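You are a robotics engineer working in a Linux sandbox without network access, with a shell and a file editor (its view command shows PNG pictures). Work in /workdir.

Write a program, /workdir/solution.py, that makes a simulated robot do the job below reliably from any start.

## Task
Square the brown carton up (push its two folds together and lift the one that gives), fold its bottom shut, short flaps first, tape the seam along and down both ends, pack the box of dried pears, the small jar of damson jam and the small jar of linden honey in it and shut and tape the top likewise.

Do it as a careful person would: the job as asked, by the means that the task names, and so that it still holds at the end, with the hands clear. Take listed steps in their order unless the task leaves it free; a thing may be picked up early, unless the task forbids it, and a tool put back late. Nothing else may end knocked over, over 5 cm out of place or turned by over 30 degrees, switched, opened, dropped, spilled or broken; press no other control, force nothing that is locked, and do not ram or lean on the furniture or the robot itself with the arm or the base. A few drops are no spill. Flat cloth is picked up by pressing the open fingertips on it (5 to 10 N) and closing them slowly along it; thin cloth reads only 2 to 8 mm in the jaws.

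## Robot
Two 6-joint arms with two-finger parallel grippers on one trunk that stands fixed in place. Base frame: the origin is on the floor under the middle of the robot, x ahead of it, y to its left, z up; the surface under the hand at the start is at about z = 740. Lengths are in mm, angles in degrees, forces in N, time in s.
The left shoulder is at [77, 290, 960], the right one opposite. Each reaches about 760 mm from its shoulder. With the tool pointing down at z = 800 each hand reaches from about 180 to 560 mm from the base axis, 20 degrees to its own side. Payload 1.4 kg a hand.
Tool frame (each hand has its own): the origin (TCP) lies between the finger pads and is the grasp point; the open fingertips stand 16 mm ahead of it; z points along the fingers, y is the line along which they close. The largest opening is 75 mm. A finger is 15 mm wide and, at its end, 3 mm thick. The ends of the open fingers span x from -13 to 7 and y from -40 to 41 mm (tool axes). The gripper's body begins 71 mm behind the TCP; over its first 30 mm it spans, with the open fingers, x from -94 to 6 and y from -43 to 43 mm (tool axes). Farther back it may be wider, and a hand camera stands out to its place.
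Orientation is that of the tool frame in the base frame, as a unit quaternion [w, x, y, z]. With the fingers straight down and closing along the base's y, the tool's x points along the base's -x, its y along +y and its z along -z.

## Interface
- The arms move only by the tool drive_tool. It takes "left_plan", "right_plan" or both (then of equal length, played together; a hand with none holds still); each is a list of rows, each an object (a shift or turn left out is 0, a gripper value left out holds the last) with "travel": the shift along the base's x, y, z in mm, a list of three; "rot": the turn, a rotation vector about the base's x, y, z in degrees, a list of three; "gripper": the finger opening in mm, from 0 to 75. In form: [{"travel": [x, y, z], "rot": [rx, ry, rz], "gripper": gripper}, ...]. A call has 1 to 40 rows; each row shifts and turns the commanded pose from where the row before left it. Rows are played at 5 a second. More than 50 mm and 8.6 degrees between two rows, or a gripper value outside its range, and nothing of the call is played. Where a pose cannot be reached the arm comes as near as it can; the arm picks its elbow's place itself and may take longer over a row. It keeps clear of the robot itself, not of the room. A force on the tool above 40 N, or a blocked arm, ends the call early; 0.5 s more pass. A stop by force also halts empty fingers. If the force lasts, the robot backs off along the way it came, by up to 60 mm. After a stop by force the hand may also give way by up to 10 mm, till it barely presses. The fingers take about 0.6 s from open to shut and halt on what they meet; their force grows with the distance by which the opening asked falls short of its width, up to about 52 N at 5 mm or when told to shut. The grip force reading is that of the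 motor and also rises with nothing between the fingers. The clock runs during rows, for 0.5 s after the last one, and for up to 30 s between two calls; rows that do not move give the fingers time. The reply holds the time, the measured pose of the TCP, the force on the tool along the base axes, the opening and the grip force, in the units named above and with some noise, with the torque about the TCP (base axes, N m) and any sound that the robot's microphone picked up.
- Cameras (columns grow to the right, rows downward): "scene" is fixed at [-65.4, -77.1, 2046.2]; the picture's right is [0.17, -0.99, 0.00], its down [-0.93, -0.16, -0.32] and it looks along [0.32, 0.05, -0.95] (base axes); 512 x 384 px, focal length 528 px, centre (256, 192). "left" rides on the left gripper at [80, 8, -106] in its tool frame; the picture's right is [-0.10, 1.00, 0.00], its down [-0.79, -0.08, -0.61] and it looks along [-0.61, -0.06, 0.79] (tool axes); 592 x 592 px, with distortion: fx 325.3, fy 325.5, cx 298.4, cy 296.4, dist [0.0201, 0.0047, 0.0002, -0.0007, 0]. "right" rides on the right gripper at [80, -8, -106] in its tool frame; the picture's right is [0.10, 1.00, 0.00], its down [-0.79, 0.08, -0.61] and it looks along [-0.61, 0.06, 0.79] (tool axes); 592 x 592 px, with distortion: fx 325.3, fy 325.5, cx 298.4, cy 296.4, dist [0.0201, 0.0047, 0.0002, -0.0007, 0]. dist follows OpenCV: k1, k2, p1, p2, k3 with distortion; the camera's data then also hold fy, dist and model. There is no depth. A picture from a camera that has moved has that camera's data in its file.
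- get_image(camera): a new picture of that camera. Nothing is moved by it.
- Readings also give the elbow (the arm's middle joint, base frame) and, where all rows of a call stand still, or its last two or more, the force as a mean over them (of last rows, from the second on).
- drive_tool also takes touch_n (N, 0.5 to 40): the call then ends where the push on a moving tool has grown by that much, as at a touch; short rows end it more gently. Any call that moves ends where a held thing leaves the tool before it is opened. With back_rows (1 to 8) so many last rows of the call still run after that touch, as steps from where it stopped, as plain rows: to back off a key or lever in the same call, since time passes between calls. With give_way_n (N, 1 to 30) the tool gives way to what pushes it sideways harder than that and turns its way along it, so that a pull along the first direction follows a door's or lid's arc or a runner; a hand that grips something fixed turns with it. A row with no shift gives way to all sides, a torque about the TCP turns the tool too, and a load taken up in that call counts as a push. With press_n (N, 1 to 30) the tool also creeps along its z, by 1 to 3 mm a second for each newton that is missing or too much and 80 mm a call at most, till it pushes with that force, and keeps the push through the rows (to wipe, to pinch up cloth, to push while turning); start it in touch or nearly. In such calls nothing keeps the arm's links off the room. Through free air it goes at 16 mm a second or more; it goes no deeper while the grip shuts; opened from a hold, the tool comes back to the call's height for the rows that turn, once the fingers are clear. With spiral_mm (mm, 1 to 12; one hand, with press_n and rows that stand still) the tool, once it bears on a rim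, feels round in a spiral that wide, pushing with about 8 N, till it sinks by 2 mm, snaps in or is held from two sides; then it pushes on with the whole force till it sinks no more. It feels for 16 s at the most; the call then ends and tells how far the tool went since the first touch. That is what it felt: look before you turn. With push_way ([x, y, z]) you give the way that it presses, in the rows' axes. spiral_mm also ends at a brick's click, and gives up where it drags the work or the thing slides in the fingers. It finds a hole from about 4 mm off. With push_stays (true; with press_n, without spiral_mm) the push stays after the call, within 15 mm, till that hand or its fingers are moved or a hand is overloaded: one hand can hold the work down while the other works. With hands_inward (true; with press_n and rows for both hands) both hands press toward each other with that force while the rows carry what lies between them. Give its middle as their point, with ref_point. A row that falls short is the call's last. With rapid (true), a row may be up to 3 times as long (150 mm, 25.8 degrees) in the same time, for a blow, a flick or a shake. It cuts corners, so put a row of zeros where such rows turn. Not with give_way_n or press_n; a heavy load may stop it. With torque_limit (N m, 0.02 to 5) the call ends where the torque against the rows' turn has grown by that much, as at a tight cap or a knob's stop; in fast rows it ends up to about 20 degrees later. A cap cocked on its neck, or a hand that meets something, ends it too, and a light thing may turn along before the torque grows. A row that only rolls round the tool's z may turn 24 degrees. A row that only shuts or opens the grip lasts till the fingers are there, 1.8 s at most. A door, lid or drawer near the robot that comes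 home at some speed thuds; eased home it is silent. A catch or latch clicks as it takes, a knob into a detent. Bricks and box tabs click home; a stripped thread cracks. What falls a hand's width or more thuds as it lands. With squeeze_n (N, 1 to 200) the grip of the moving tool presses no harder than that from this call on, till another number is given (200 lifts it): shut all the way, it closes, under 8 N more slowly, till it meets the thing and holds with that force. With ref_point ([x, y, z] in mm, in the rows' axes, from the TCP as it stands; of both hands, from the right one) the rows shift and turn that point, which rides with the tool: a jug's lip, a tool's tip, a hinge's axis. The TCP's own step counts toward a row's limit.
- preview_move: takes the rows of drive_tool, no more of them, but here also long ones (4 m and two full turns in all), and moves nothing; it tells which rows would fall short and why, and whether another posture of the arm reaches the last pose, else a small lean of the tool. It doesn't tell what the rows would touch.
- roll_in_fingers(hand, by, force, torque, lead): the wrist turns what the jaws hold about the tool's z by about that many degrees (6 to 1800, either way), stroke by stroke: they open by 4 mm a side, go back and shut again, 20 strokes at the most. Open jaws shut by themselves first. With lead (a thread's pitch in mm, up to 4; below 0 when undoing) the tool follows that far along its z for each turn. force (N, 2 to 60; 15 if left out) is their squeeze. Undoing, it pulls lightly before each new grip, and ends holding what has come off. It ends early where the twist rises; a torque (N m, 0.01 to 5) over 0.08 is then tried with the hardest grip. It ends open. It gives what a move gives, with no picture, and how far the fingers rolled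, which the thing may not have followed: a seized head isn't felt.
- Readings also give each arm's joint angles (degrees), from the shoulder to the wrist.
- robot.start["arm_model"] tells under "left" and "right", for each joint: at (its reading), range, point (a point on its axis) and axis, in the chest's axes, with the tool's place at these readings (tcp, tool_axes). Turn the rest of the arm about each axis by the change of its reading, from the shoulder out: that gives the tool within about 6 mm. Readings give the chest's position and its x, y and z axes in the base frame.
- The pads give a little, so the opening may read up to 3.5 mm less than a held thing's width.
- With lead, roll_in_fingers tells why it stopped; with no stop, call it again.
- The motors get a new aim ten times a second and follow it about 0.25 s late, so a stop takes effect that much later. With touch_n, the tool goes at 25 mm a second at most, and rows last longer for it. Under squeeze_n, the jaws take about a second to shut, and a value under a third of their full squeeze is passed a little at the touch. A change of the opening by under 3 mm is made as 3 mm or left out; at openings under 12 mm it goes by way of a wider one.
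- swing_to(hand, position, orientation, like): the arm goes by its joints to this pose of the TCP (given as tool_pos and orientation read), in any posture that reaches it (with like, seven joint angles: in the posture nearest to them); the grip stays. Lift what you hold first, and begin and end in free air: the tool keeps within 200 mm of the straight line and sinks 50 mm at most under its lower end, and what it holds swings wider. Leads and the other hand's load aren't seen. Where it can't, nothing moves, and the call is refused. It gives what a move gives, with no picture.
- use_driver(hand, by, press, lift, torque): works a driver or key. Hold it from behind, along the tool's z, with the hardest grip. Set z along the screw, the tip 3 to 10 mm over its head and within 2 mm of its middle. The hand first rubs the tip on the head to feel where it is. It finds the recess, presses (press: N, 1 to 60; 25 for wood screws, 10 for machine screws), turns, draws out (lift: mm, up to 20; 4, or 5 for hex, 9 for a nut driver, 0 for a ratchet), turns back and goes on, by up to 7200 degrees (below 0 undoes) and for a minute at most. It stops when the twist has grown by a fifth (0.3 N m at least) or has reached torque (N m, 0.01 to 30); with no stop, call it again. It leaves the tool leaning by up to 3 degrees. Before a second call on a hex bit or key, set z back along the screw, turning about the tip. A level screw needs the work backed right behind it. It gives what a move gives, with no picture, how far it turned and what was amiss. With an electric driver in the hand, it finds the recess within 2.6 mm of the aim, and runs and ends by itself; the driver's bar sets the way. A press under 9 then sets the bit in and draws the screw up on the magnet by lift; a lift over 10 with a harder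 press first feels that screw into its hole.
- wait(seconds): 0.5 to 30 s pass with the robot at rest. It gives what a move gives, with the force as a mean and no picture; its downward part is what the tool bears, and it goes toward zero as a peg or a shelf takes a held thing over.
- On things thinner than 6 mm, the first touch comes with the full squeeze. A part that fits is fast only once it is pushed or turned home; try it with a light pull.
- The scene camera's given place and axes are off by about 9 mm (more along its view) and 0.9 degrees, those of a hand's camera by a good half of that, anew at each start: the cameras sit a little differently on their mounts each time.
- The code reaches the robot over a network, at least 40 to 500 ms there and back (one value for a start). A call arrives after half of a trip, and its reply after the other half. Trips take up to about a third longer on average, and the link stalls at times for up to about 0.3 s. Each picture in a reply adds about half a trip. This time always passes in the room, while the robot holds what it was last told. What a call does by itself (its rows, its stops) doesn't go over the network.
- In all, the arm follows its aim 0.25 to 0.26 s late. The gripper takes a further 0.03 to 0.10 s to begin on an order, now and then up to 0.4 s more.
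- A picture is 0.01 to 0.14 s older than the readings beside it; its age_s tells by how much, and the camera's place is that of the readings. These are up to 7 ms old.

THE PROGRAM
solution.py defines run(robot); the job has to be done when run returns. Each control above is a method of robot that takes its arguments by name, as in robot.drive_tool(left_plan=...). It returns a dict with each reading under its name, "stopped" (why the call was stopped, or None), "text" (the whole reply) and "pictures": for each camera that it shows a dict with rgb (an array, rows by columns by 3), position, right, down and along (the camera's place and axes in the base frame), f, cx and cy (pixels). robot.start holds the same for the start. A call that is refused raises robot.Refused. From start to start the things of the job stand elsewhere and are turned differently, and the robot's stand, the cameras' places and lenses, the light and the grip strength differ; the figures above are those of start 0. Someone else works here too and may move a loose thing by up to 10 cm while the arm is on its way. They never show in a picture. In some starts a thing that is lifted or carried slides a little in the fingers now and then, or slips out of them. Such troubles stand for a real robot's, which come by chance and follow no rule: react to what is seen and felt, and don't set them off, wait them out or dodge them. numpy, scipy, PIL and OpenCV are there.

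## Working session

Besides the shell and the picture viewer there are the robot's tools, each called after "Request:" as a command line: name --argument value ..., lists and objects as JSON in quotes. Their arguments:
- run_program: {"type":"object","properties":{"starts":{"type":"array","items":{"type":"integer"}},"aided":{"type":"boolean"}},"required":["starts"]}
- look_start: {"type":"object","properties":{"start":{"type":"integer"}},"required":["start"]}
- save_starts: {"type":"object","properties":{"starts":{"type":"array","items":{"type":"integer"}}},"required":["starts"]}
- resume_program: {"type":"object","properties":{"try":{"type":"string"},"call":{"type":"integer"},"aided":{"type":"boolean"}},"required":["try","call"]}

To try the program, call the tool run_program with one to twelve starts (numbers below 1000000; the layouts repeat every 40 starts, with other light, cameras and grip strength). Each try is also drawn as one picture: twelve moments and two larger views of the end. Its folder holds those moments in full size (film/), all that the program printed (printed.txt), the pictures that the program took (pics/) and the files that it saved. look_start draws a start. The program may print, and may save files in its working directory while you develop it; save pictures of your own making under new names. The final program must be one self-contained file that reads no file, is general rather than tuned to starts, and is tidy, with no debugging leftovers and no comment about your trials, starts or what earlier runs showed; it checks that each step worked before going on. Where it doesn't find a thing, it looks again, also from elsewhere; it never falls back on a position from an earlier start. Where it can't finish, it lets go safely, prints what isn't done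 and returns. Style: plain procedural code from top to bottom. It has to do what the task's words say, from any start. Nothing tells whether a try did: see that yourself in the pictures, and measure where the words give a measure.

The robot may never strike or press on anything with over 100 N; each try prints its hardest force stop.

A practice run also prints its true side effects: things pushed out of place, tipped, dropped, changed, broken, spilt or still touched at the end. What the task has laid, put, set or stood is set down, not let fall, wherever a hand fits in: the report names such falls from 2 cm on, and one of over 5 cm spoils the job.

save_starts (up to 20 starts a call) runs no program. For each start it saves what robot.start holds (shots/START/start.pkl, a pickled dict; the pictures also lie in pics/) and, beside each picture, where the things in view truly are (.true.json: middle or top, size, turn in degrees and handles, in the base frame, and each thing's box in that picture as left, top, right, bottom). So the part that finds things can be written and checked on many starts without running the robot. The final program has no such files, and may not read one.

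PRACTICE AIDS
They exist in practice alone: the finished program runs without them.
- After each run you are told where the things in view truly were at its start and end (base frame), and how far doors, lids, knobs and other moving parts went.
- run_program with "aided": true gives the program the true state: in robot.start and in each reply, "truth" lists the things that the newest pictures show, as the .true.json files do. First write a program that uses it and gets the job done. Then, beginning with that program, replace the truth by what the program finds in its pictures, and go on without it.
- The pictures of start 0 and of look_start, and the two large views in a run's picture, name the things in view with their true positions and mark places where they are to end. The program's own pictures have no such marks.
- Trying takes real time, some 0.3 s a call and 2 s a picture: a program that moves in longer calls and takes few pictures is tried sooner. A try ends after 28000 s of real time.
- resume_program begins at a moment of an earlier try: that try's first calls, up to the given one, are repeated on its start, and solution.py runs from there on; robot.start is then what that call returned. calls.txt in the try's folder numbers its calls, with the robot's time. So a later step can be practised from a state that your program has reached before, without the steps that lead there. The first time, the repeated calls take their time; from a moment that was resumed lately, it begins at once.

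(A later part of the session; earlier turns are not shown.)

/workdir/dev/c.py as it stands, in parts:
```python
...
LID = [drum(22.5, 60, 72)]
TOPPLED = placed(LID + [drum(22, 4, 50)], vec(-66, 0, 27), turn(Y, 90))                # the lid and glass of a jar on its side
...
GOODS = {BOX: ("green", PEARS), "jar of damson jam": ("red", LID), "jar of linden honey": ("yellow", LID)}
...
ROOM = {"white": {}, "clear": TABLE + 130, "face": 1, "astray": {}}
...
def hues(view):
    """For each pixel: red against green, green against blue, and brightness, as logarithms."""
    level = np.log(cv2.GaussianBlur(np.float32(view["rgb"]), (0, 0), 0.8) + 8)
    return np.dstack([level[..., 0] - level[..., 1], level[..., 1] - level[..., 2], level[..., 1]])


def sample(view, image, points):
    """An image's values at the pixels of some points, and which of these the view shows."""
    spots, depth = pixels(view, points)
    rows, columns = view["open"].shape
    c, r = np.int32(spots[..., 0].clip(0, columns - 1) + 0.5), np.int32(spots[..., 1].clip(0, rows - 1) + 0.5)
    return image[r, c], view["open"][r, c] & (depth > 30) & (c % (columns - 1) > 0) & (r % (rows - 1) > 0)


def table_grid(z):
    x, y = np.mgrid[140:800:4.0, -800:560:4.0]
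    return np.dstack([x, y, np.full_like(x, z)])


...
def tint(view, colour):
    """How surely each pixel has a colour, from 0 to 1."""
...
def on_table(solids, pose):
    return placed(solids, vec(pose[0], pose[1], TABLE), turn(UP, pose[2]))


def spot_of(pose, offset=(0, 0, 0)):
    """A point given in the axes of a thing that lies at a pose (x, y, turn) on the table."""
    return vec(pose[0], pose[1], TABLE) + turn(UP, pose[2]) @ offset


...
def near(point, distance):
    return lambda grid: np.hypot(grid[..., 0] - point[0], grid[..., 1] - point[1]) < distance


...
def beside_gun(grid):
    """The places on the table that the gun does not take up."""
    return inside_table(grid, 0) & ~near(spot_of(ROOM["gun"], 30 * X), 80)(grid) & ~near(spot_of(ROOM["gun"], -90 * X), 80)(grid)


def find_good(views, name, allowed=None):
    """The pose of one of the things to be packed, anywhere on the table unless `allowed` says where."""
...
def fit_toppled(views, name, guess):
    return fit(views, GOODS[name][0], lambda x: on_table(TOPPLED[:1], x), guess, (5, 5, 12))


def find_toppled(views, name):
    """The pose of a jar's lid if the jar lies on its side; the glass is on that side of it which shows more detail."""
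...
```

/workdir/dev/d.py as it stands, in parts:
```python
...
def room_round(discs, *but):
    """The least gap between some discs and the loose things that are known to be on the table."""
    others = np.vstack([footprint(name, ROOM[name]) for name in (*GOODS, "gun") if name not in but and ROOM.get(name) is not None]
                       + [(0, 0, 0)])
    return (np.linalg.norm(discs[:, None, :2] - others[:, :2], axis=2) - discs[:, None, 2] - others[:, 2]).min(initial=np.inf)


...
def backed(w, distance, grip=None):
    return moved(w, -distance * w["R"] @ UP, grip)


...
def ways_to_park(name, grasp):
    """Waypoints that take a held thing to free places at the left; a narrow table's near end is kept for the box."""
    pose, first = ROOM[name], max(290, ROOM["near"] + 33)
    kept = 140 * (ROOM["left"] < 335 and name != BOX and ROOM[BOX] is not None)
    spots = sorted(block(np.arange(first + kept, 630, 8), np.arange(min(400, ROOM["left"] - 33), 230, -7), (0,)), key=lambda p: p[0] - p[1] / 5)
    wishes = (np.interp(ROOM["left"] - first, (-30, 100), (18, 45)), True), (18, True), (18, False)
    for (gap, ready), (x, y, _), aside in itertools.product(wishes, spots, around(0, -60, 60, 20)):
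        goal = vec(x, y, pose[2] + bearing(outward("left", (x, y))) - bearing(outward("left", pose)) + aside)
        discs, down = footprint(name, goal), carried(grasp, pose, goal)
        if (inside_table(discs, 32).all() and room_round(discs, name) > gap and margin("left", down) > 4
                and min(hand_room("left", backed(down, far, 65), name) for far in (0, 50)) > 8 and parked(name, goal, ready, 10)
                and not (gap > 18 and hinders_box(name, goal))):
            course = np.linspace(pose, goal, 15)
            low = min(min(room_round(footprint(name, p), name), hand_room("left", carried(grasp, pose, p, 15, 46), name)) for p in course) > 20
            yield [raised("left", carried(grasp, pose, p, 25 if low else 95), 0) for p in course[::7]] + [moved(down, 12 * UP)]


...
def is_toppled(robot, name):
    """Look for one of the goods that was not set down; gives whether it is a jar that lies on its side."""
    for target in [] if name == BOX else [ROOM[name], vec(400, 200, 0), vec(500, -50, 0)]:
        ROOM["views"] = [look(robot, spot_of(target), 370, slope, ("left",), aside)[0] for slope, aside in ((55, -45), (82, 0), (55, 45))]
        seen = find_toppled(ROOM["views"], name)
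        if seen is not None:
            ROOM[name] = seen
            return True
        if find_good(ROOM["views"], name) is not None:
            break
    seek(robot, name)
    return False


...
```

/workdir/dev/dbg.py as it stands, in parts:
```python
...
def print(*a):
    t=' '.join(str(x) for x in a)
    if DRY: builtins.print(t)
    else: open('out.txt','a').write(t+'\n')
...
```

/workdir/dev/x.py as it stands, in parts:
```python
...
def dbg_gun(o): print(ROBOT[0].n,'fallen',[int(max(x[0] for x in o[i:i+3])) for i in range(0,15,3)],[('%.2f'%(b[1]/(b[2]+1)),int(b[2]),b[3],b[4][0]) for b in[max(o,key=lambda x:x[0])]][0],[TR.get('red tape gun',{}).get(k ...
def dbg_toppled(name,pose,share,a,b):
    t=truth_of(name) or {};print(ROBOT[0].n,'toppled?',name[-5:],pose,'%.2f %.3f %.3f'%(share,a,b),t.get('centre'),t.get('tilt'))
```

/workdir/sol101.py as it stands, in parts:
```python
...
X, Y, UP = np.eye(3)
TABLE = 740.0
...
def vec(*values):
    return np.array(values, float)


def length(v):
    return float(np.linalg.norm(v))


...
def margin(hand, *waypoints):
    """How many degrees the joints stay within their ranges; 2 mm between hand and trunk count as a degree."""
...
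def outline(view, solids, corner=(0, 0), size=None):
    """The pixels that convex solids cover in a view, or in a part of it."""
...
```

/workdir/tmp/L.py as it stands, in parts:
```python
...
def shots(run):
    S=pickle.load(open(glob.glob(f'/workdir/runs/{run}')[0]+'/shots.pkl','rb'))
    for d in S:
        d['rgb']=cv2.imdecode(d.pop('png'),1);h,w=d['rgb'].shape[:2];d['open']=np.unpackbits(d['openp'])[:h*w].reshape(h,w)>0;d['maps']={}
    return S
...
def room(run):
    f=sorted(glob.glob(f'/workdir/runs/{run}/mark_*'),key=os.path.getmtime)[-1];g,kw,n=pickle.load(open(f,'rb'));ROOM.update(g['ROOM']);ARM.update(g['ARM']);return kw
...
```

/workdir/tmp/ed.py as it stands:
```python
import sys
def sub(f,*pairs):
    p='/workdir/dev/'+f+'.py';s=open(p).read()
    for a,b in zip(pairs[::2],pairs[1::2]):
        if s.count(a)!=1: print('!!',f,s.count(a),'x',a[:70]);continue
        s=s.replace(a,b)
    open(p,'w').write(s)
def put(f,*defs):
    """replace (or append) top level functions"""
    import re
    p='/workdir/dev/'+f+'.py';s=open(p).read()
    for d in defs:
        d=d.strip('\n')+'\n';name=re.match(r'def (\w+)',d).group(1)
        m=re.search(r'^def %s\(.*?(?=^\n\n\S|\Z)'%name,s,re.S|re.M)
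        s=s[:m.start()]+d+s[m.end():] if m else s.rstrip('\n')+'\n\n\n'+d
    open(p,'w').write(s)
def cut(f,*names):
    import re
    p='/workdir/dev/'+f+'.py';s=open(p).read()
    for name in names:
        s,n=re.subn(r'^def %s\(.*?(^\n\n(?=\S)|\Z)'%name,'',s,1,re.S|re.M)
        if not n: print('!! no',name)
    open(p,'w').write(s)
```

Request:
run_program --starts '[200,205,236]' --aided true

```text
start 200: the program ran to its end; ended at 401 s after 207 calls; force stops 0; side effects: none; picture: runs/103_start200/film.png
truly, at the start (base frame, mm): brown carton middle [322.0, -118.0, 742.0], turned -3.0 degrees; box of dried pears middle [477.0, 220.0, 770.0], turned 63.0 degrees; brown carton inside top [320.0, -163.0, 813.0], turned -3.0 degrees; small jar of damson jam middle [380.0, 163.0, 776.0], turned 171.0 degrees; small jar of linden honey middle [363.0, 263.0, 776.0], turned 80.0 degrees; brown carton left wall middle [292.0, -117.0, 748.0], turned to 2.0 degrees (shut 90.0, open 0.0); brown carton left bottom flap middle [288.0, -199.0, 748.0], turned to 0.0 degrees (shut 90.0, open 0.0); brown carton front bottom flap middle [318.0, -204.0, 742.0], turned to 0.0 degrees (shut 90.0, open 0.0); brown carton left top flap middle [296.0, -34.0, 748.0], turned to 0.0 degrees (shut 90.0, open 0.0); brown carton front top flap middle [326.0, -32.0, 742.0], turned to 0.0 degrees (shut 90.0, open 0.0); brown carton back wall middle [462.0, -125.0, 751.0], turned to 178.0 degrees (shut 90.0, open 0.0); brown carton back bottom flap middle [458.0, -211.0, 751.0], turned to 0.0 degrees (shut 90.0, open 0.0); brown carton back top flap middle [466.0, -38.0, 751.0], turned to 0.0 degrees (shut 90.0, open 0.0); red tape gun middle [451.0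, -459.0, 769.0], turned 10.0 degrees; carton leaflet middle [696.0, -101.0, 873.0], turned -80.0 degrees
truly, at the end (base frame, mm): box of dried pears middle [402.0, 401.0, 770.0], turned 91.0 degrees; brown carton inside top [319.0, -167.0, 814.0], turned -4.0 degrees; small jar of damson jam middle [446.0, 12.0, 767.0], turned -88.0 degrees; small jar of linden honey middle [298.0, 426.0, 776.0], turned 0.0 degrees; brown carton left bottom flap middle [286.0, -202.0, 748.0], turned to 0.0 degrees (shut 90.0, open 0.0); brown carton front bottom flap middle [315.0, -208.0, 742.0], turned to 0.0 degrees (shut 90.0, open 0.0); red tape gun middle [451.0, -459.0, 769.0], turned 10.0 degrees; brown carton back bottom flap middle [455.0, -219.0, 751.0], turned to 0.0 degrees (shut 90.0, open 0.0); brown carton left wall middle [292.0, -120.0, 748.0], turned to 2.0 degrees (shut 90.0, open 0.0); brown carton back wall middle [462.0, -133.0, 751.0], turned to 178.0 degrees (shut 90.0, open 0.0); brown carton left top flap middle [299.0, -38.0, 748.0], turned to 0.0 degrees (shut 90.0, open 0.0); brown carton front top flap middle [329.0, -36.0, 742.0], turned to 0.0 degrees (shut 90.0, open 0.0); folded green t-shirt middle [377.0, 740.0, 771.0], turned -89.0 degrees; folded blue t-shirt middle [380.0, 745.0, 750.0], turned -91.0 degrees; brown carton back top flap middle [468.0, -47.0, 750.0], turned to 0.5 degrees (shut 90.0, open 0.0)
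truly, parts that move: brown carton left wall turns from 90 (shut) to 0 (open) degrees: 2 at the start, 2 to 2 on the way, 2 at the end; brown carton left bottom flap turns from 90 (shut) to 0 (open) degrees: 0 at the start, 0 to 0 on the way, 0 at the end; brown carton front bottom flap turns from 90 (shut) to 0 (open) degrees: 0 at the start, 0 to 0 on the way, 0 at the end; brown carton left top flap turns from 90 (shut) to 0 (open) degrees: 0 at the start, 0 to 0 on the way, 0 at the end; brown carton front top flap turns from 90 (shut) to 0 (open) degrees: 0 at the start, 0 to 0 on the way, 0 at the end; brown carton back wall turns from 90 (shut) to 0 (open) degrees: 178 at the start, 178 to 178 on the way, 178 at the end; brown carton back bottom flap turns from 90 (shut) to 0 (open) degrees: 0 at the start, 0 to 0 on the way, 0 at the end; brown carton back top flap turns from 90 (shut) to 0 (open) degrees: 0 at the start, 0 to 0.5 on the way, 0.5 at the end

start 205: the program ran to its end; ended at 1095 s after 611 calls; force stops 0; side effects: none; picture: runs/103_start205/film.png
truly, at the start (base frame, mm): brown carton middle [378.0, -231.0, 742.0], turned -99.0 degrees; box of dried pears middle [614.0, 19.0, 770.0], turned 104.0 degrees; brown carton inside top [334.0, -224.0, 813.0], turned -99.0 degrees; small jar of damson jam middle [474.0, -70.0, 776.0], turned 139.0 degrees; small jar of linden honey middle [370.0, 62.0, 776.0], turned 175.0 degrees; brown carton back bottom flap middle [270.0, -355.0, 751.0], turned to 0.0 degrees (shut 90.0, open 0.0); brown carton front bottom flap middle [293.0, -217.0, 742.0], turned to 0.0 degrees (shut 90.0, open 0.0); brown carton left bottom flap middle [302.0, -188.0, 748.0], turned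 to 0.0 degrees (shut 90.0, open 0.0); brown carton back wall middle [355.0, -369.0, 751.0], turned to 178.0 degrees (shut 90.0, open 0.0); brown carton left wall middle [383.0, -201.0, 748.0], turned to 2.0 degrees (shut 90.0, open 0.0); brown carton back top flap middle [440.0, -383.0, 751.0], turned to 0.0 degrees (shut 90.0, open 0.0); brown carton front top flap middle [463.0, -245.0, 742.0], turned to 0.0 degrees (shut 90.0, open 0.0); brown carton left top flap middle [464.0, -215.0, 748.0], turned to 0.0 degrees (shut 90.0, open 0.0); folded green t-shirt middle [427.0, 590.0, 771.0], turned -89.0 degrees; folded blue t-shirt middle [430.0, 594.0, 750.0], turned -91.0 degrees; red tape gun middle [472.0, -623.0, 769.0], turned 19.0 degrees
truly, at the end (base frame, mm): brown carton middle [378.0, -231.0, 742.0], turned -99.0 degrees; box of dried pears middle [394.0, 402.0, 770.0], turned 89.0 degrees; brown carton inside top [334.0, -224.0, 813.0], turned -99.0 degrees; small jar of damson jam middle [287.0, 305.0, 776.0], turned 92.0 degrees; small jar of linden honey middle [406.0, 264.0, 767.0], turned -3.0 degrees; brown carton back bottom flap middle [270.0, -355.0, 751.0], turned to 0.0 degrees (shut 90.0, open 0.0); brown carton back wall middle [355.0, -369.0, 751.0], turned to 178.0 degrees (shut 90.0, open 0.0); brown carton front bottom flap middle [293.0, -217.0, 742.0], turned to 0.0 degrees (shut 90.0, open 0.0); brown carton back top flap middle [440.0, -383.0, 751.0], turned to 0.0 degrees (shut 90.0, open 0.0); brown carton left bottom flap middle [302.0, -188.0, 748.0], turned to 0.0 degrees (shut 90.0, open 0.0); brown carton left wall middle [383.0, -201.0, 748.0], turned to 2.0 degrees (shut 90.0, open 0.0); brown carton front top flap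 middle [463.0, -245.0, 742.0], turned to 0.0 degrees (shut 90.0, open 0.0); brown carton left top flap middle [464.0, -215.0, 748.0], turned to 0.0 degrees (shut 90.0, open 0.0); folded green t-shirt middle [427.0, 590.0, 771.0], turned -89.0 degrees; folded blue t-shirt middle [430.0, 594.0, 750.0], turned -91.0 degrees; red tape gun middle [472.0, -623.0, 769.0], turned 19.0 degrees
truly, parts that move: brown carton back bottom flap turns from 90 (shut) to 0 (open) degrees: 0 at the start, 0 to 0 on the way, 0 at the end; brown carton front bottom flap turns from 90 (shut) to 0 (open) degrees: 0 at the start, 0 to 0 on the way, 0 at the end; brown carton left bottom flap turns from 90 (shut) to 0 (open) degrees: 0 at the start, 0 to 0 on the way, 0 at the end; brown carton back wall turns from 90 (shut) to 0 (open) degrees: 178 at the start, 178 to 178 on the way, 178 at the end; brown carton left wall turns from 90 (shut) to 0 (open) degrees: 2 at the start, 2 to 2 on the way, 2 at the end; brown carton back top flap turns from 90 (shut) to 0 (open) degrees: 0 at the start, 0 to 0 on the way, 0 at the end; brown carton front top flap turns from 90 (shut) to 0 (open) degrees: 0 at the start, 0 to 0 on the way, 0 at the end; brown carton left top flap turns from 90 (shut) to 0 (open) degrees: 0 at the start, 0 to 0 on the way, 0 at the end

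start 236: the program ran to its end; ended at 861 s after 502 calls; force stops 0; side effects: none; picture: runs/103_start236/film.png
truly, at the start (base frame, mm): brown carton middle [396.0, -208.0, 742.0], turned -76.0 degrees; box of dried pears middle [406.0, 32.0, 770.0], turned -81.0 degrees; brown carton inside top [352.0, -219.0, 813.0], turned -76.0 degrees; small jar of damson jam middle [570.0, -117.0, 776.0], turned -27.0 degrees; small jar of linden honey middle [272.0, 84.0, 776.0], turned 138.0 degrees; brown carton left bottom flap middle [308.0, -199.0, 748.0], turned to 0.0 degrees (shut 90.0, open 0.0); brown carton front bottom flap middle [312.0, -229.0, 742.0], turned to 0.0 degrees (shut 90.0, open 0.0); brown carton left wall middle [389.0, -179.0, 748.0], turned to 2.0 degrees (shut 90.0, open 0.0); brown carton back bottom flap middle [345.0, -365.0, 751.0], turned to 0.0 degrees (shut 90.0, open 0.0); brown carton back wall middle [429.0, -344.0, 751.0], turned to 178.0 degrees (shut 90.0, open 0.0); brown carton left top flap middle [469.0, -160.0, 748.0], turned to 0.0 degrees (shut 90.0, open 0.0); brown carton front top flap middle [480.0, -188.0, 742.0], turned to 0.0 degrees (shut 90.0, open 0.0); brown carton back top flap middle [513.0, -324.0, 751.0], turned to 0.0 degrees (shut 90.0, open 0.0); red tape gun middle [403.0, -588.0, 769.0], turned -12.0 degrees
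truly, at the end (base frame, mm): brown carton middle [396.0, -208.0, 742.0], turned -76.0 degrees; box of dried pears middle [386.0, 293.0, 770.0], turned -104.0 degrees; brown carton inside top [352.0, -219.0, 813.0], turned -76.0 degrees; small jar of damson jam middle [392.0, 199.0, 767.0], turned 130.0 degrees; small jar of linden honey middle [416.0, 145.0, 776.0], turned -2.0 degrees; brown carton back bottom flap middle [345.0, -365.0, 751.0], turned to 0.0 degrees (shut 90.0, open 0.0); brown carton front bottom flap middle [312.0, -229.0, 742.0], turned to 0.0 degrees (shut 90.0, open 0.0); brown carton back wall middle [429.0, -344.0, 751.0], turned to 178.0 degrees (shut 90.0, open 0.0); brown carton left bottom flap middle [308.0, -199.0, 748.0], turned to 0.0 degrees (shut 90.0, open 0.0); brown carton left wall middle [389.0, -179.0, 748.0], turned to 2.0 degrees (shut 90.0, open 0.0); brown carton back top flap middle [513.0, -324.0, 751.0], turned to 0.0 degrees (shut 90.0, open 0.0); brown carton front top flap middle [480.0, -188.0, 742.0], turned to 0.0 degrees (shut 90.0, open 0.0); brown carton left top flap middle [469.0, -160.0, 748.0], turned to 0.0 degrees (shut 90.0, open 0.0); red tape gun middle [403.0, -588.0, 769.0], turned -12.0 degrees; folded green t-shirt middle [377.0, 640.0, 771.0], turned -89.0 degrees; folded blue t-shirt middle [380.0, 644.0, 750.0], turned -91.0 degrees
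truly, parts that move: brown carton left bottom flap turns from 90 (shut) to 0 (open) degrees: 0 at the start, 0 to 0 on the way, 0 at the end; brown carton front bottom flap turns from 90 (shut) to 0 (open) degrees: 0 at the start, 0 to 0 on the way, 0 at the end; brown carton left wall turns from 90 (shut) to 0 (open) degrees: 2 at the start, 2 to 2 on the way, 2 at the end; brown carton back bottom flap turns from 90 (shut) to 0 (open) degrees: 0 at the start, 0 to 0 on the way, 0 at the end; brown carton back wall turns from 90 (shut) to 0 (open) degrees: 178 at the start, 178 to 178 on the way, 178 at the end; brown carton left top flap turns from 90 (shut) to 0 (open) degrees: 0 at the start, 0 to 0 on the way, 0 at the end; brown carton front top flap turns from 90 (shut) to 0 (open) degrees: 0 at the start, 0 to 0 on the way, 0 at the end; brown carton back top flap turns from 90 (shut) to 0 (open) degrees: 0 at the start, 0 to 0 on the way, 0 at the end
```

```bash
cd /workdir; cat > js.sh <<'E'
# compact jar log
for d in runs/$1*; do echo == $d; sed -n '/MARK m1\|resumed/,$p' $d/out.txt | sed -E "s/\{'name'.*'centre': (\[[^]]*\]).*'tilt': ([0-9]+).*/\1 \2/; s/ L e.*//; s/\.0,/,/g; s/ +/ /g" | cut -c1-125 | head -${2:-26}; done
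E
chmod +x js.sh; ./js.sh 103 22
```

```text
== runs/103_start200
MARK m1 call 79 t=140 
84 pick n jam [294. 400. 0.] err [-3.2 -0.1]
LAID [441, 126, 767.0] 90
100 toppled? n jam [ 541.7 -577.5 207.1] 0.53 0.046 0.000 [441, 126, 767.0] 90
Trouble in parking: the jar of damson jam could not be moved out of the way.
108 park line 1274
 ! 125 left hand out of reach, approached as far as the arm can: row 10 (row 10: the arm would meet the other arm; short by 1
Trouble in parking: a move was stopped (left hand out of reach, approached as far as the arm can: row 10 (row 10: the arm wou
126 park line 1248 is_toppled line 1192 look line 934 travel line 907
 ! 143 left hand out of reach, approached as far as the arm can: row 10 (row 10: the arm would meet the other arm; short by 1
Trouble in parking: a move was stopped (left hand out of reach, approached as far as the arm can: row 10 (row 10: the arm wou
144 park line 1248 is_toppled line 1192 look line 934 travel line 907
 ! 161 left hand out of reach, approached as far as the arm can: row 10 (row 10: the arm would meet the other arm; short by 1
Trouble in parking: a move was stopped (left hand out of reach, approached as far as the arm can: row 10 (row 10: the arm wou
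162 park line 1248 is_toppled line 1192 look line 934 travel line 907
result False [441, 126, 767.0] 90
177 pick honey [361. 263. 0.] err [-2.2 0.1]
LAID [414, 162, 767.0] 90
192 toppled? honey [401.3 189.9 -75.3] 0.81 0.036 0.108 [414, 162, 767.0] 90
197 pick honey [402. 191. 106.] err [-14.2 29.7]
result True [298, 426, 776.0] 0
run line 2145 main line 2222 raised line 880 TypeError("'NoneType' object is not subscriptable")
== runs/103_start205
MARK m1 call 109 t=193 
115 pick n jam [289. 295. 0.] err [-0.6 1.1]
LAID [417, 113, 767.0] 90
130 toppled? n jam [402.2 88.4 69.3] 0.68 0.019 0.131 [417, 113, 767.0] 90
138 pick n jam [401. 89. 245.] err [-15.5 -25.1]
Trouble in parking: the left hand cannot reach [258. 333. 832.].
145 park line 1265 let_go line 1117 go line 305
164 toppled? n jam [303.1 322. 13.3] 0.91 0.067 0.055 [297, 284, 776.0] 0
175 pick n jam [315. 290. 11.] err [17.7 5.6]
 ! 176 stopped in row 4 (left hand): the held thing left the tool; the commanded pose is now the measured one
Trouble in parking: a move was stopped (stopped in row 4 (left hand): the held thing left the tool; the commanded pose is now
178 park line 1251 raise_jar line 1242 lay_handier line 1214 go line 312
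195 toppled? n jam [314.4 280.6 41.3] 0.72 0.080 0.068 [301, 272, 776.0] 0
200 pick n jam [317. 284. 42.] err [15.3 16.3]
 ! 201 stopped in row 4 (left hand): the held thing left the tool; the commanded pose is now the measured one
Trouble in parking: a move was stopped (stopped in row 4 (left hand): the held thing left the tool; the commanded pose is now
203 park line 1251 raise_jar line 1242 lay_handier line 1214 go line 312
220 toppled? n jam [320.9 254.7 37. ] 0.72 0.080 0.033 [306, 248, 776.0] 0
225 pick n jam [322. 259. 37.] err [15.1 11.7]
240 toppled? n jam [404.5 132.9 107.9] 0.72 0.027 0.090 [397, 149, 776.0] 0
248 pick n jam [406. 133. 304.] err [ 8.5 -16.8]
 ! 249 stopped in row 6 (left hand): the held thing left the tool; the commanded pose is now the measured one
== runs/103_start236
MARK m1 call 93 t=156 
101 pick n jam [483. 283. 0.] err [-4.1 0.7]
LAID [422, 157, 767.0] 90
116 toppled? n jam [394.1 141.8 31.1] 0.76 0.025 0.105 [422, 157, 767.0] 90
126 pick n jam [394. 142. 211.] err [-30.4 -11.6]
result True [479, 283, 776.0] 0
141 pick honey [290. 331. 0.] err [-0.1 1.4]
LAID [423, 124, 767.0] 90
156 toppled? honey [407.5 150.2 111.2] 0.89 0.107 0.059 [423, 124, 767.0] 90
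167 pick honey [402. 153. 116.] err [-16.2 32. ]
184 toppled? honey [355.6 77.2 139.4] 0.80 0.099 0.027 [383, 57, 767.0] 90
194 pick honey [353. 77. 137.] err [-26.4 26.2]
result True [566, 326, 776.0] 0
211 pick n jam [476. 283. 0.] err [-2.9 0.6]
LAID [408, 179, 767.0] 90
226 toppled? n jam [ 276. -617.2 153.7] 0.75 0.017 0.050 [408, 179, 767.0] 90
Trouble in parking: the jar of damson jam could not be moved out of the way.
226 park line 1274
Trouble in parking: the left hand finds no way to its work.
236 park line 1248 is_toppled line 1192 look line 931 viewing line 921
Trouble in parking: the left hand finds no way to its work.
246 park line 1248 is_toppled line 1192 look line 931 viewing line 921
```

```bash
cd /workdir/tmp && python3 - <<'E'
from ed import *
put('c','''def find_toppled(views, name, allowed):
    """The pose of a jar's lid if it fits better on edge than on top; the glass is on the side that shows more detail."""
    def match(solids, pose):
        return sum((sure - 0.4)[outline(view, on_table(solids, pose)) > 0].sum() for view, sure in zip(views, tints))

    def detail(pose):
        masks = [outline(view, on_table(TOPPLED[1:], pose)) & ~outline(view, on_table(TOPPLED[:1], pose)) & view["open"] for view in views]
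        return sum(cv2.mean(np.hypot(*np.gradient(hues(view)[..., 2])).clip(0, 0.05), mask)[0] for view, mask in zip(views, masks))

    grid, tints = table_grid(TABLE + 27), [tint(view, GOODS[name][0]) * view["open"] for view in views]
    spots = grid[beside_gun(grid) & allowed(grid)]
    x, y, _ = spots[np.argmax(sum(np.prod(sample(view, cv2.blur(sure, (31, 31)), spots), axis=0).clip(0) ** 0.5 for view, sure in zip(views, tints)))]
    pose, share = max((fit_toppled(views, name, (x, y, angle)) for angle in (0, 60, 120)), key=lambda found: match(TOPPLED[:1], found[0]))
    standing = find_good(views, name, allowed)
    dbg_toppled(name,pose,share,detail(pose),detail(pose+180*UP),match(TOPPLED[:1], pose),standing is not None and match(LID, standing))
    if share < 0.45 or standing is not None and match(LID, standing) > match(TOPPLED[:1], pose):
        return None
    return max(pose, pose + 180 * UP, key=detail)
''')
sub('d','''find_toppled(ROOM["views"], name)''','''find_toppled(ROOM["views"], name, near(target, 220))''',
'''if find_good(ROOM["views"], name) is not None''','''if find_good(ROOM["views"], name, near(target, 220)) is not None''',
'''room_round(discs, name) > gap and margin("left", down) > 4
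''','''room_round(discs, name) > gap
                and margin("left", down) > 4 and margin("left", backed(down, 50)) > -2
''')
sub('x','share,a,b):','share,a,b,c,d):',"'%.2f %.3f %.3f'%(share,a,b)","'%.2f %.3f %.3f %d/%d'%(share,a,b,c,d)")
E
cat > t91.py <<'E'
from L import *
import L
ims=[]
for run in sorted(glob.glob('../runs/'+sys.argv[1]+'*')):
    S=shots(run[8:]);room(run[8:]);V=[v for v in S if 'is_toppled' in v['by'] and 'seek' not in v['by']];last=None
    for i in range(0,len(V)-2,3):
        W=V[i:i+3];T={}
        for v in W: T.update(v['truth'])
        for n in list(GOODS)[1:]:
            t=next(t for k,t in W[1]['truth'].items() if k.endswith(n));c=vec(*t['centre'])
            if not all(sample(v,v['open'],c[None])[1][0] for v in W): continue
            o=[];L.dbg_toppled=lambda *a:o.extend(a[2:]);p=find_toppled(W,n,near(c,220))
            e=None if p is None else length((spot_of(p,(-30,0,0))-c)[:2]);ok=(p is None) if t['tilt']<30 else e is not None and e<8
            print('' if ok else 'BAD',n[-3:],t['tilt'],e and round(e),'%.2f %.2f %.2f %d/%d'%tuple(o),end=' |')
    print()
E
python3 t91.py 103
```

```text
 ney 0 None 0.77 0.06 0.02 1305/3518 | jam 90 5 0.92 0.10 0.11 1553/0 |
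 jam 0 None 0.69 0.03 0.11 901/3444 | jam 0 None 0.68 0.03 0.10 913/3337 | jam 0 None 0.69 0.03 0.10 952/2683 | ney 90 3 0.48 0.01 0.10 230/0 | jam 0 None 0.71 0.11 0.10 1030/2946 |BAD ney 90 None 0.40 0.01 0.10 15/0 | ney 90 4 0.70 0.03 0.10 902/0 | ney 90 5 0.75 0.10 0.03 1132/0 | jam 90 2 0.93 0.04 0.12 1770/0 | jam 0 None 0.81 0.08 0.08 1492/4864 |BAD ney 90 None 0.34 0.09 0.02 -186/0 | jam 0 None 0.74 0.07 0.05 2034/6480 |BAD ney 90 None 0.30 0.09 0.02 -296/0 | jam 0 None 0.75 0.06 0.08 2307/7170 | ney 90 2 0.71 0.10 0.02 912/0 |
 ney 0 None 0.79 0.04 0.08 1860/6408 | ney 90 5 0.89 0.11 0.06 1600/0 | ney 90 5 0.80 0.10 0.03 1458/0 | ney 0 None 0.74 0.02 0.05 1209/3415 | jam 90 6 0.80 0.02 0.11 1714/0 | ney 0 None 0.76 0.02 0.07 1117/3576 | ney 0 None 0.70 0.07 0.02 1051/3656 |
```

```bash
cd /workdir && ls dev && wc -l dev/*.py && cat mk.sh fin.sh && cat dev/x.py && cat dev/x3.py
```

```text
a.py
b.py
c.py
d.py
dbg.py
dry.py
e.py
f.py
g.py
geo.py
h.py
kin.py
move.py
old
x.py
x0.py
x1.py
x2.py
x3.py
x_sq.py
   343 dev/a.py
   115 dev/b.py
   391 dev/c.py
   542 dev/d.py
   106 dev/dbg.py
    33 dev/dry.py
   275 dev/e.py
   259 dev/f.py
    90 dev/g.py
    40 dev/geo.py
    71 dev/h.py
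    64 dev/kin.py
   143 dev/move.py
    28 dev/x.py
    25 dev/x0.py
     5 dev/x1.py
    13 dev/x2.py
    11 dev/x3.py
    16 dev/x_sq.py
  2570 total
cd /workdir; cat $(ls dev/[a-h].py) dev/dbg.py "$@" > solution.py; [ -n "$NODRY" ] && python3 -m py_compile solution.py || python3 dev/dry.py
# the clean program: dev/[a-h].py without the debugging lines
cd /workdir; cat dev/[a-h].py | grep -vE '^\s*dbg(_[a-z]+)?\(' > ${1:-solution.py}; python3 -m py_compile ${1:-solution.py}; grep -n "dbg\|gunerr" ${1:-solution.py}; wc ${1:-solution.py}
LAST=3
def dbg_fit(kind,x,share):
    if DRY: return
    t=''
    if TR and kind=='standing':
        p,c,f,up=true_standing(TR);e=x[:3]-p;e[2]=wrap(e[2],180);t='err %s'%e
    print(ROBOT[0].n,kind,x[:4].round().astype(int),'%.2f'%share,t,tr() if kind=='lying' or share<0.9 else '')
def truth_of(name): return next((t for n,t in TR.items() if n.endswith(name)),None)
def dbg_pick(name):
    t=truth_of(name)
    if t: print(ROBOT[0].n,'pick',name[-5:],ROOM[name].round(),'err',ROOM[name][:2]-t['centre'][:2])
def dbg_inside(name,seen):
    t=truth_of(name)
    if t: p=true_standing(TR)[0];print(ROBOT[0].n,'inside',name[-5:],seen,turn(UP,-p[2])@(t['centre']-spot_of(p)),t.get('tilt'))
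def dbg_trouble():
    dbg(' '.join('%s line %d'%(f.name,f.lineno) for f in traceback.extract_tb(sys.exc_info()[2])[1:5]))
def main(robot):
    k=resumed(robot);first=int(k['name'][1:])+1 if k and k['name'][0]=='m' else 0
    if k and not first: ROOM['carton']=k['pose'];first={'q':2,'u4':3,'w':4,'y':5}[k['name']]
    if DRY: FP=[vec(412,-105,-90),vec(420,-120,-128),vec(535,-315,-128)];globals().update(find_flat=lambda v:FP.pop() if FP[1:] else FP[0],find_standing=lambda v,g,f,u:g,find_lying=lambda v,g,c:(g,88),lies_inside=lambda r,p,n:look(r,spot_of(p,60*UP),340,82,("left",)),find_tumbled=lambda v,g,T=[0,1,2]:(g,T.pop()),tape_seen=lambda v,p,h,a:np.full(8,abs(p[2]+60)<15),flap_angles=lambda *a:(52,52))
    for i in range(first,min(LAST+1,len(STEPS))):
        if not carry_out(robot,*STEPS[i]): print('FAILED',STEPS[i][0]);return
        if i==0: print({k:round(ROOM[k]) for k in('near','left','right','back','work')},ROOM['gun'])
        mark(robot,'m%d'%i)
    print('ALL DONE')
def dbg_gun(o): print(ROBOT[0].n,'fallen',[int(max(x[0] for x in o[i:i+3])) for i in range(0,15,3)],[('%.2f'%(b[1]/(b[2]+1)),int(b[2]),b[3],b[4][0]) for b in[max(o,key=lambda x:x[0])]][0],[TR.get('red tape gun',{}).get(k) for k in('centre','yaw','tilt')])
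def dbg_toppled(name,pose,share,a,b,c,d):
    t=truth_of(name) or {};print(ROBOT[0].n,'toppled?',name[-5:],pose,'%.2f %.3f %.3f %d/%d'%(share,a,b,c,d),t.get('centre'),t.get('tilt'))
def main(robot):
    if not resumed(robot): survey(robot);make_room(robot);mark(robot,'m1')
    rng=np.random.default_rng(int(ROOM['gun'][0]))
    for name in list(GOODS)[1:]*2:
        g=pick(robot,name,lambda p:loose_grasps(name,p));spot=vec(max(ROOM['near']+130,rng.uniform(380,470)),rng.uniform(120,150),TABLE)
        def options():
            for yaw in rng.uniform(-180,180,20):
                yield [at(spot+h*UP,turn(turn(UP,yaw)@Y,t)@tool(bearing(outward('left',spot)),90),spot=vec(-1,0,7)) for h,t in((160,0),(85,0),(80,30),(66,48))]
        path=first_fit('left',options());go(robot,left=[raised('left',g,TABLE+150)]+path,speed=80);let_go(robot,'left',70);pause(robot,3);rest(robot,'left')
        print('LAID',truth_of(name));print('result',carry_out(robot,'parking',park,name),truth_of(name))
    print('ALL DONE')
```

```bash
cd /workdir && grep -n "TOPPLED" dev/*.py; awk '/^def beside_gun/,/^def find_gun/' dev/c.py | head -150
```

```text
dev/c.py:7:TOPPLED = placed(LID + [drum(22, 4, 50)], vec(-66, 0, 27), turn(Y, 90))                # the lid and glass of a jar on its side
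dev/c.py:269:    return fit(views, GOODS[name][0], lambda x: on_table(TOPPLED[:1], x), guess, (5, 5, 12))
dev/c.py:278:        masks = [outline(view, on_table(TOPPLED[1:], pose)) & ~outline(view, on_table(TOPPLED[:1], pose)) & view["open"] for view in views]
dev/c.py:284:    pose, share = max((fit_toppled(views, name, (x, y, angle)) for angle in (0, 60, 120)), key=lambda found: match(TOPPLED[:1], found[0]))
dev/c.py:286:    dbg_toppled(name,pose,share,detail(pose),detail(pose+180*UP),match(TOPPLED[:1], pose),standing is not None and match(LID, standing))
dev/c.py:287:    if share < 0.45 or standing is not None and match(LID, standing) > match(TOPPLED[:1], pose):
def beside_gun(grid):
    """The places on the table that the gun does not take up."""
    return inside_table(grid, 0) & ~near(spot_of(ROOM["gun"], 30 * X), 80)(grid) & ~near(spot_of(ROOM["gun"], -90 * X), 80)(grid)


def find_good(views, name, allowed=None):
    """The pose of one of the things to be packed, anywhere on the table unless `allowed` says where."""
    colour, solids = GOODS[name]
    turns = range(0, 180, 10) if solids is PEARS else (0,)
    guess = search(views, colour, solids, turns, lambda grid: beside_gun(grid) & (allowed(grid) if allowed else True))
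    pose, share = fit(views, colour, lambda x: on_table(solids, x), guess, (5, 5, 5 if solids is PEARS else 0))
    return pose if share > 0.42 else None


def fit_toppled(views, name, guess):
    return fit(views, GOODS[name][0], lambda x: on_table(TOPPLED[:1], x), guess, (5, 5, 12))


def find_toppled(views, name, allowed):
    """The pose of a jar's lid if it fits better on edge than on top; the glass is on the side that shows more detail."""
    def match(solids, pose):
        return sum((sure - 0.4)[outline(view, on_table(solids, pose)) > 0].sum() for view, sure in zip(views, tints))

    def detail(pose):
        masks = [outline(view, on_table(TOPPLED[1:], pose)) & ~outline(view, on_table(TOPPLED[:1], pose)) & view["open"] for view in views]
        return sum(cv2.mean(np.hypot(*np.gradient(hues(view)[..., 2])).clip(0, 0.05), mask)[0] for view, mask in zip(views, masks))

    grid, tints = table_grid(TABLE + 27), [tint(view, GOODS[name][0]) * view["open"] for view in views]
    spots = grid[beside_gun(grid) & allowed(grid)]
    x, y, _ = spots[np.argmax(sum(np.prod(sample(view, cv2.blur(sure, (31, 31)), spots), axis=0).clip(0) ** 0.5 for view, sure in zip(views, tints)))]
    pose, share = max((fit_toppled(views, name, (x, y, angle)) for angle in (0, 60, 120)), key=lambda found: match(TOPPLED[:1], found[0]))
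    standing = find_good(views, name, allowed)
    dbg_toppled(name,pose,share,detail(pose),detail(pose+180*UP),match(TOPPLED[:1], pose),standing is not None and match(LID, standing))
    if share < 0.45 or standing is not None and match(LID, standing) > match(TOPPLED[:1], pose):
        return None
    return max(pose, pose + 180 * UP, key=detail)


def find_edges(views, points):
    """Note the table's near and side edges, and how far ahead the foot of what stands at its back begins."""
    bare, grid = plan_view(views, "table", TABLE) > 0, table_grid(TABLE)
    first = max([0, *np.flatnonzero(bare[:70, 75:275].mean(1) < 0.12) + 1])
    ROOM["near"] = grid[first, 0, 0]
    beyond = grid[0, bare[first:].sum(0) < 8, 1]
    ROOM["left"], ROOM["right"] = min([*beyond[beyond > 250], 500.0]), max([*beyond[beyond < -450], -800.0])
    x, y, z = points.T
    tall = (x > 480) & (np.abs(y + 100) < 400) & (z > TABLE + 90) & (z < TABLE + 280)
    ROOM["back"] = np.percentile((x - 0.65 * (z - TABLE))[tall], 10) if tall.sum() > 10 else 700.0


def find_lying(views, guess, corner):
    """The pose of the tube that lies on a long wall, and the angle between its walls."""
    views = [against_table(view) for view in views]
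    fits = [fit(views, "card", lambda x: on_table(lying_solids(x[3]), x), (*guess, start), (8, 8, 3, 6)) for start in corner]
    x, share = max(fits, key=lambda found: found[1])
    dbg_fit('lying',x,share)
    return (x[:3], x[3]) if share > 0.8 else None


def standing_solids(flaps, upright, corner=90):
    """The carton on its shut bottom, or bottom up on the edges of its open top flaps."""
    return placed(carton_solids(corner, flaps, (90 * upright,) * 4), (54.2 if upright else 120.5) * UP, np.eye(3))


def find_standing(views, guess, flaps, upright):
    """The pose of the standing carton, from guesses of it and of its upper flaps' angles; packed goods hide some card."""
    def shape(x):
        return on_table(standing_solids(x[4:].clip(-40, 90), upright, x[3]), x)

    views, shear = [against_table(view) for view in views], 0 if upright else 4
    least = 0.85 - 0.08 * min(2, sum(("carried", name) in ROOM for name in GOODS))
    best, pose = least, None
    for aside in (0, -50, 50):
        x = (*guess[:2], guess[2] + aside, 90, *flaps)
        for steps in ((12, 12, 5, shear, 0, 0, 0, 0), (0, 0, 0, 0, 10, 10, 10, 10), (3, 3, 2, shear, 0, 0, 0, 0)):
            x, share = fit(views, "card", shape, x, steps)
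        dbg_fit('standing',x,share)
        if 66 < x[3] < 100 and share > best + 0.03 * (aside != 0):
            best, pose = share, x[:3]
        if best > least + 0.05:
            break
    return pose


def find_tumbled(views, guess):
    """The pose of the carton with one end taped shut, and how many quarter turns toward the robot would set it upright."""
    def shape(x):
        return on_table([block((-103.5, 103.5), (-x[3] / 2, x[3] / 2), (0, 322 - x[3]))], x)

    x, share = fit([against_table(view) for view in views], "card", shape, (*guess, 161), (12, 12, 5, 12))
    dbg_fit('tumbled',x,share)
    if share < 0.85:
        return None
    if x[3] < 163:
        return x[:3], 2 if tape_seen(views, x, vec(0, 0, 175), Y).sum() > 4 else 0
    return x[:3], 1 if tape_seen(views, x, vec(0, -87, 73), UP).sum() > 4 else -1


def flap_angles(views, pose, hinge):
    """How far the right and the left long flap are folded in: the angles at which their rims lie on edges in the views."""
    angles = np.arange(-20, 93, 2)
    rim = np.vstack([block(range(-90, 91, 10), (2,), (70,)), block((-98, 98), (2,), range(30, 70, 8))])
    rims = np.array([on_table([rim * (1, side, 1) @ turn(X, -side * angle) + (0, 70 * side, hinge) for angle in angles], pose) for side in (-1, 1)])
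    score = 0
    for view in views:
        edges = cv2.dilate(np.hypot(*np.gradient(hues(view)[..., 2])), np.ones((3, 3)))
        values, shown = sample(view, ramp(edges, 0.015, 0.05), rims)
        score = score + np.where(shown, values, 0.3).mean(2)
    return angles[cv2.blur(score, (3, 1)).argmax(1)]


def find_held_gun(view, gun):
    """The foot and the axes of the gun in the right hand's axes, from a guess of them; None if it is not there."""
    arm = ARM["right"]

    def held(x):
        return vec(x[0], x[1], 0) + turn(UP, x[2]) @ gun[0], turn(UP, x[2]) @ gun[1]

    x, share = fit([view], "red", lambda x: placed(placed(GUN, *held(x)), arm["p"], arm["R"]), np.zeros(3), (4, 1, 1))
    return held(x) if share > 0.8 else None


def tape_seen(views, pose, middle, across):
    """For each of eight stretches of a seam, whether a view shows it more orange or shinier than the card on both sides."""
    points = on_table([middle + block(range(-88, 89, 25), (-45, -12, 12, 45), (0,)) @ [X, across, UP]], pose)[0].reshape(8, 4, 3)
    samples = [sample(view, hues(view) @ (3, 1, 2), points) for view in views]
    return np.any([(warmth @ (-0.5, 0.5, 0.5, -0.5) > 0.27) & (warmth[:, 1:3].max(1) > warmth[:, ::3].max(1) + 0.15) & shown.all(1)
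                   for warmth, shown in samples], axis=0)


def find_roller(before, after, point, axes):
    """How far beside and above a point the gun's roller has come into a view along the seam; None if it has not."""
    offsets = block((0,), range(-70, 71), range(-50, 51)).reshape(141, 101, 3) @ axes.T
    change, shown = sample(after, np.abs(hues(after) - hues(before))[..., :2].sum(2), point + offsets)
    stamp = np.full((71, 45), -0.5, np.float32)
    stamp[10:-10, 10:] = 1
    score = cv2.filter2D(np.float32(shown * (2 * ramp(change, 0.12, 0.3) - 1)), -1, stamp / stamp.clip(0).sum())[30:-30, 25:-25]
    return offsets[30:-30, 25:-25].reshape(-1, 3)[score.argmax()] if score.max() > 0.4 else None
```

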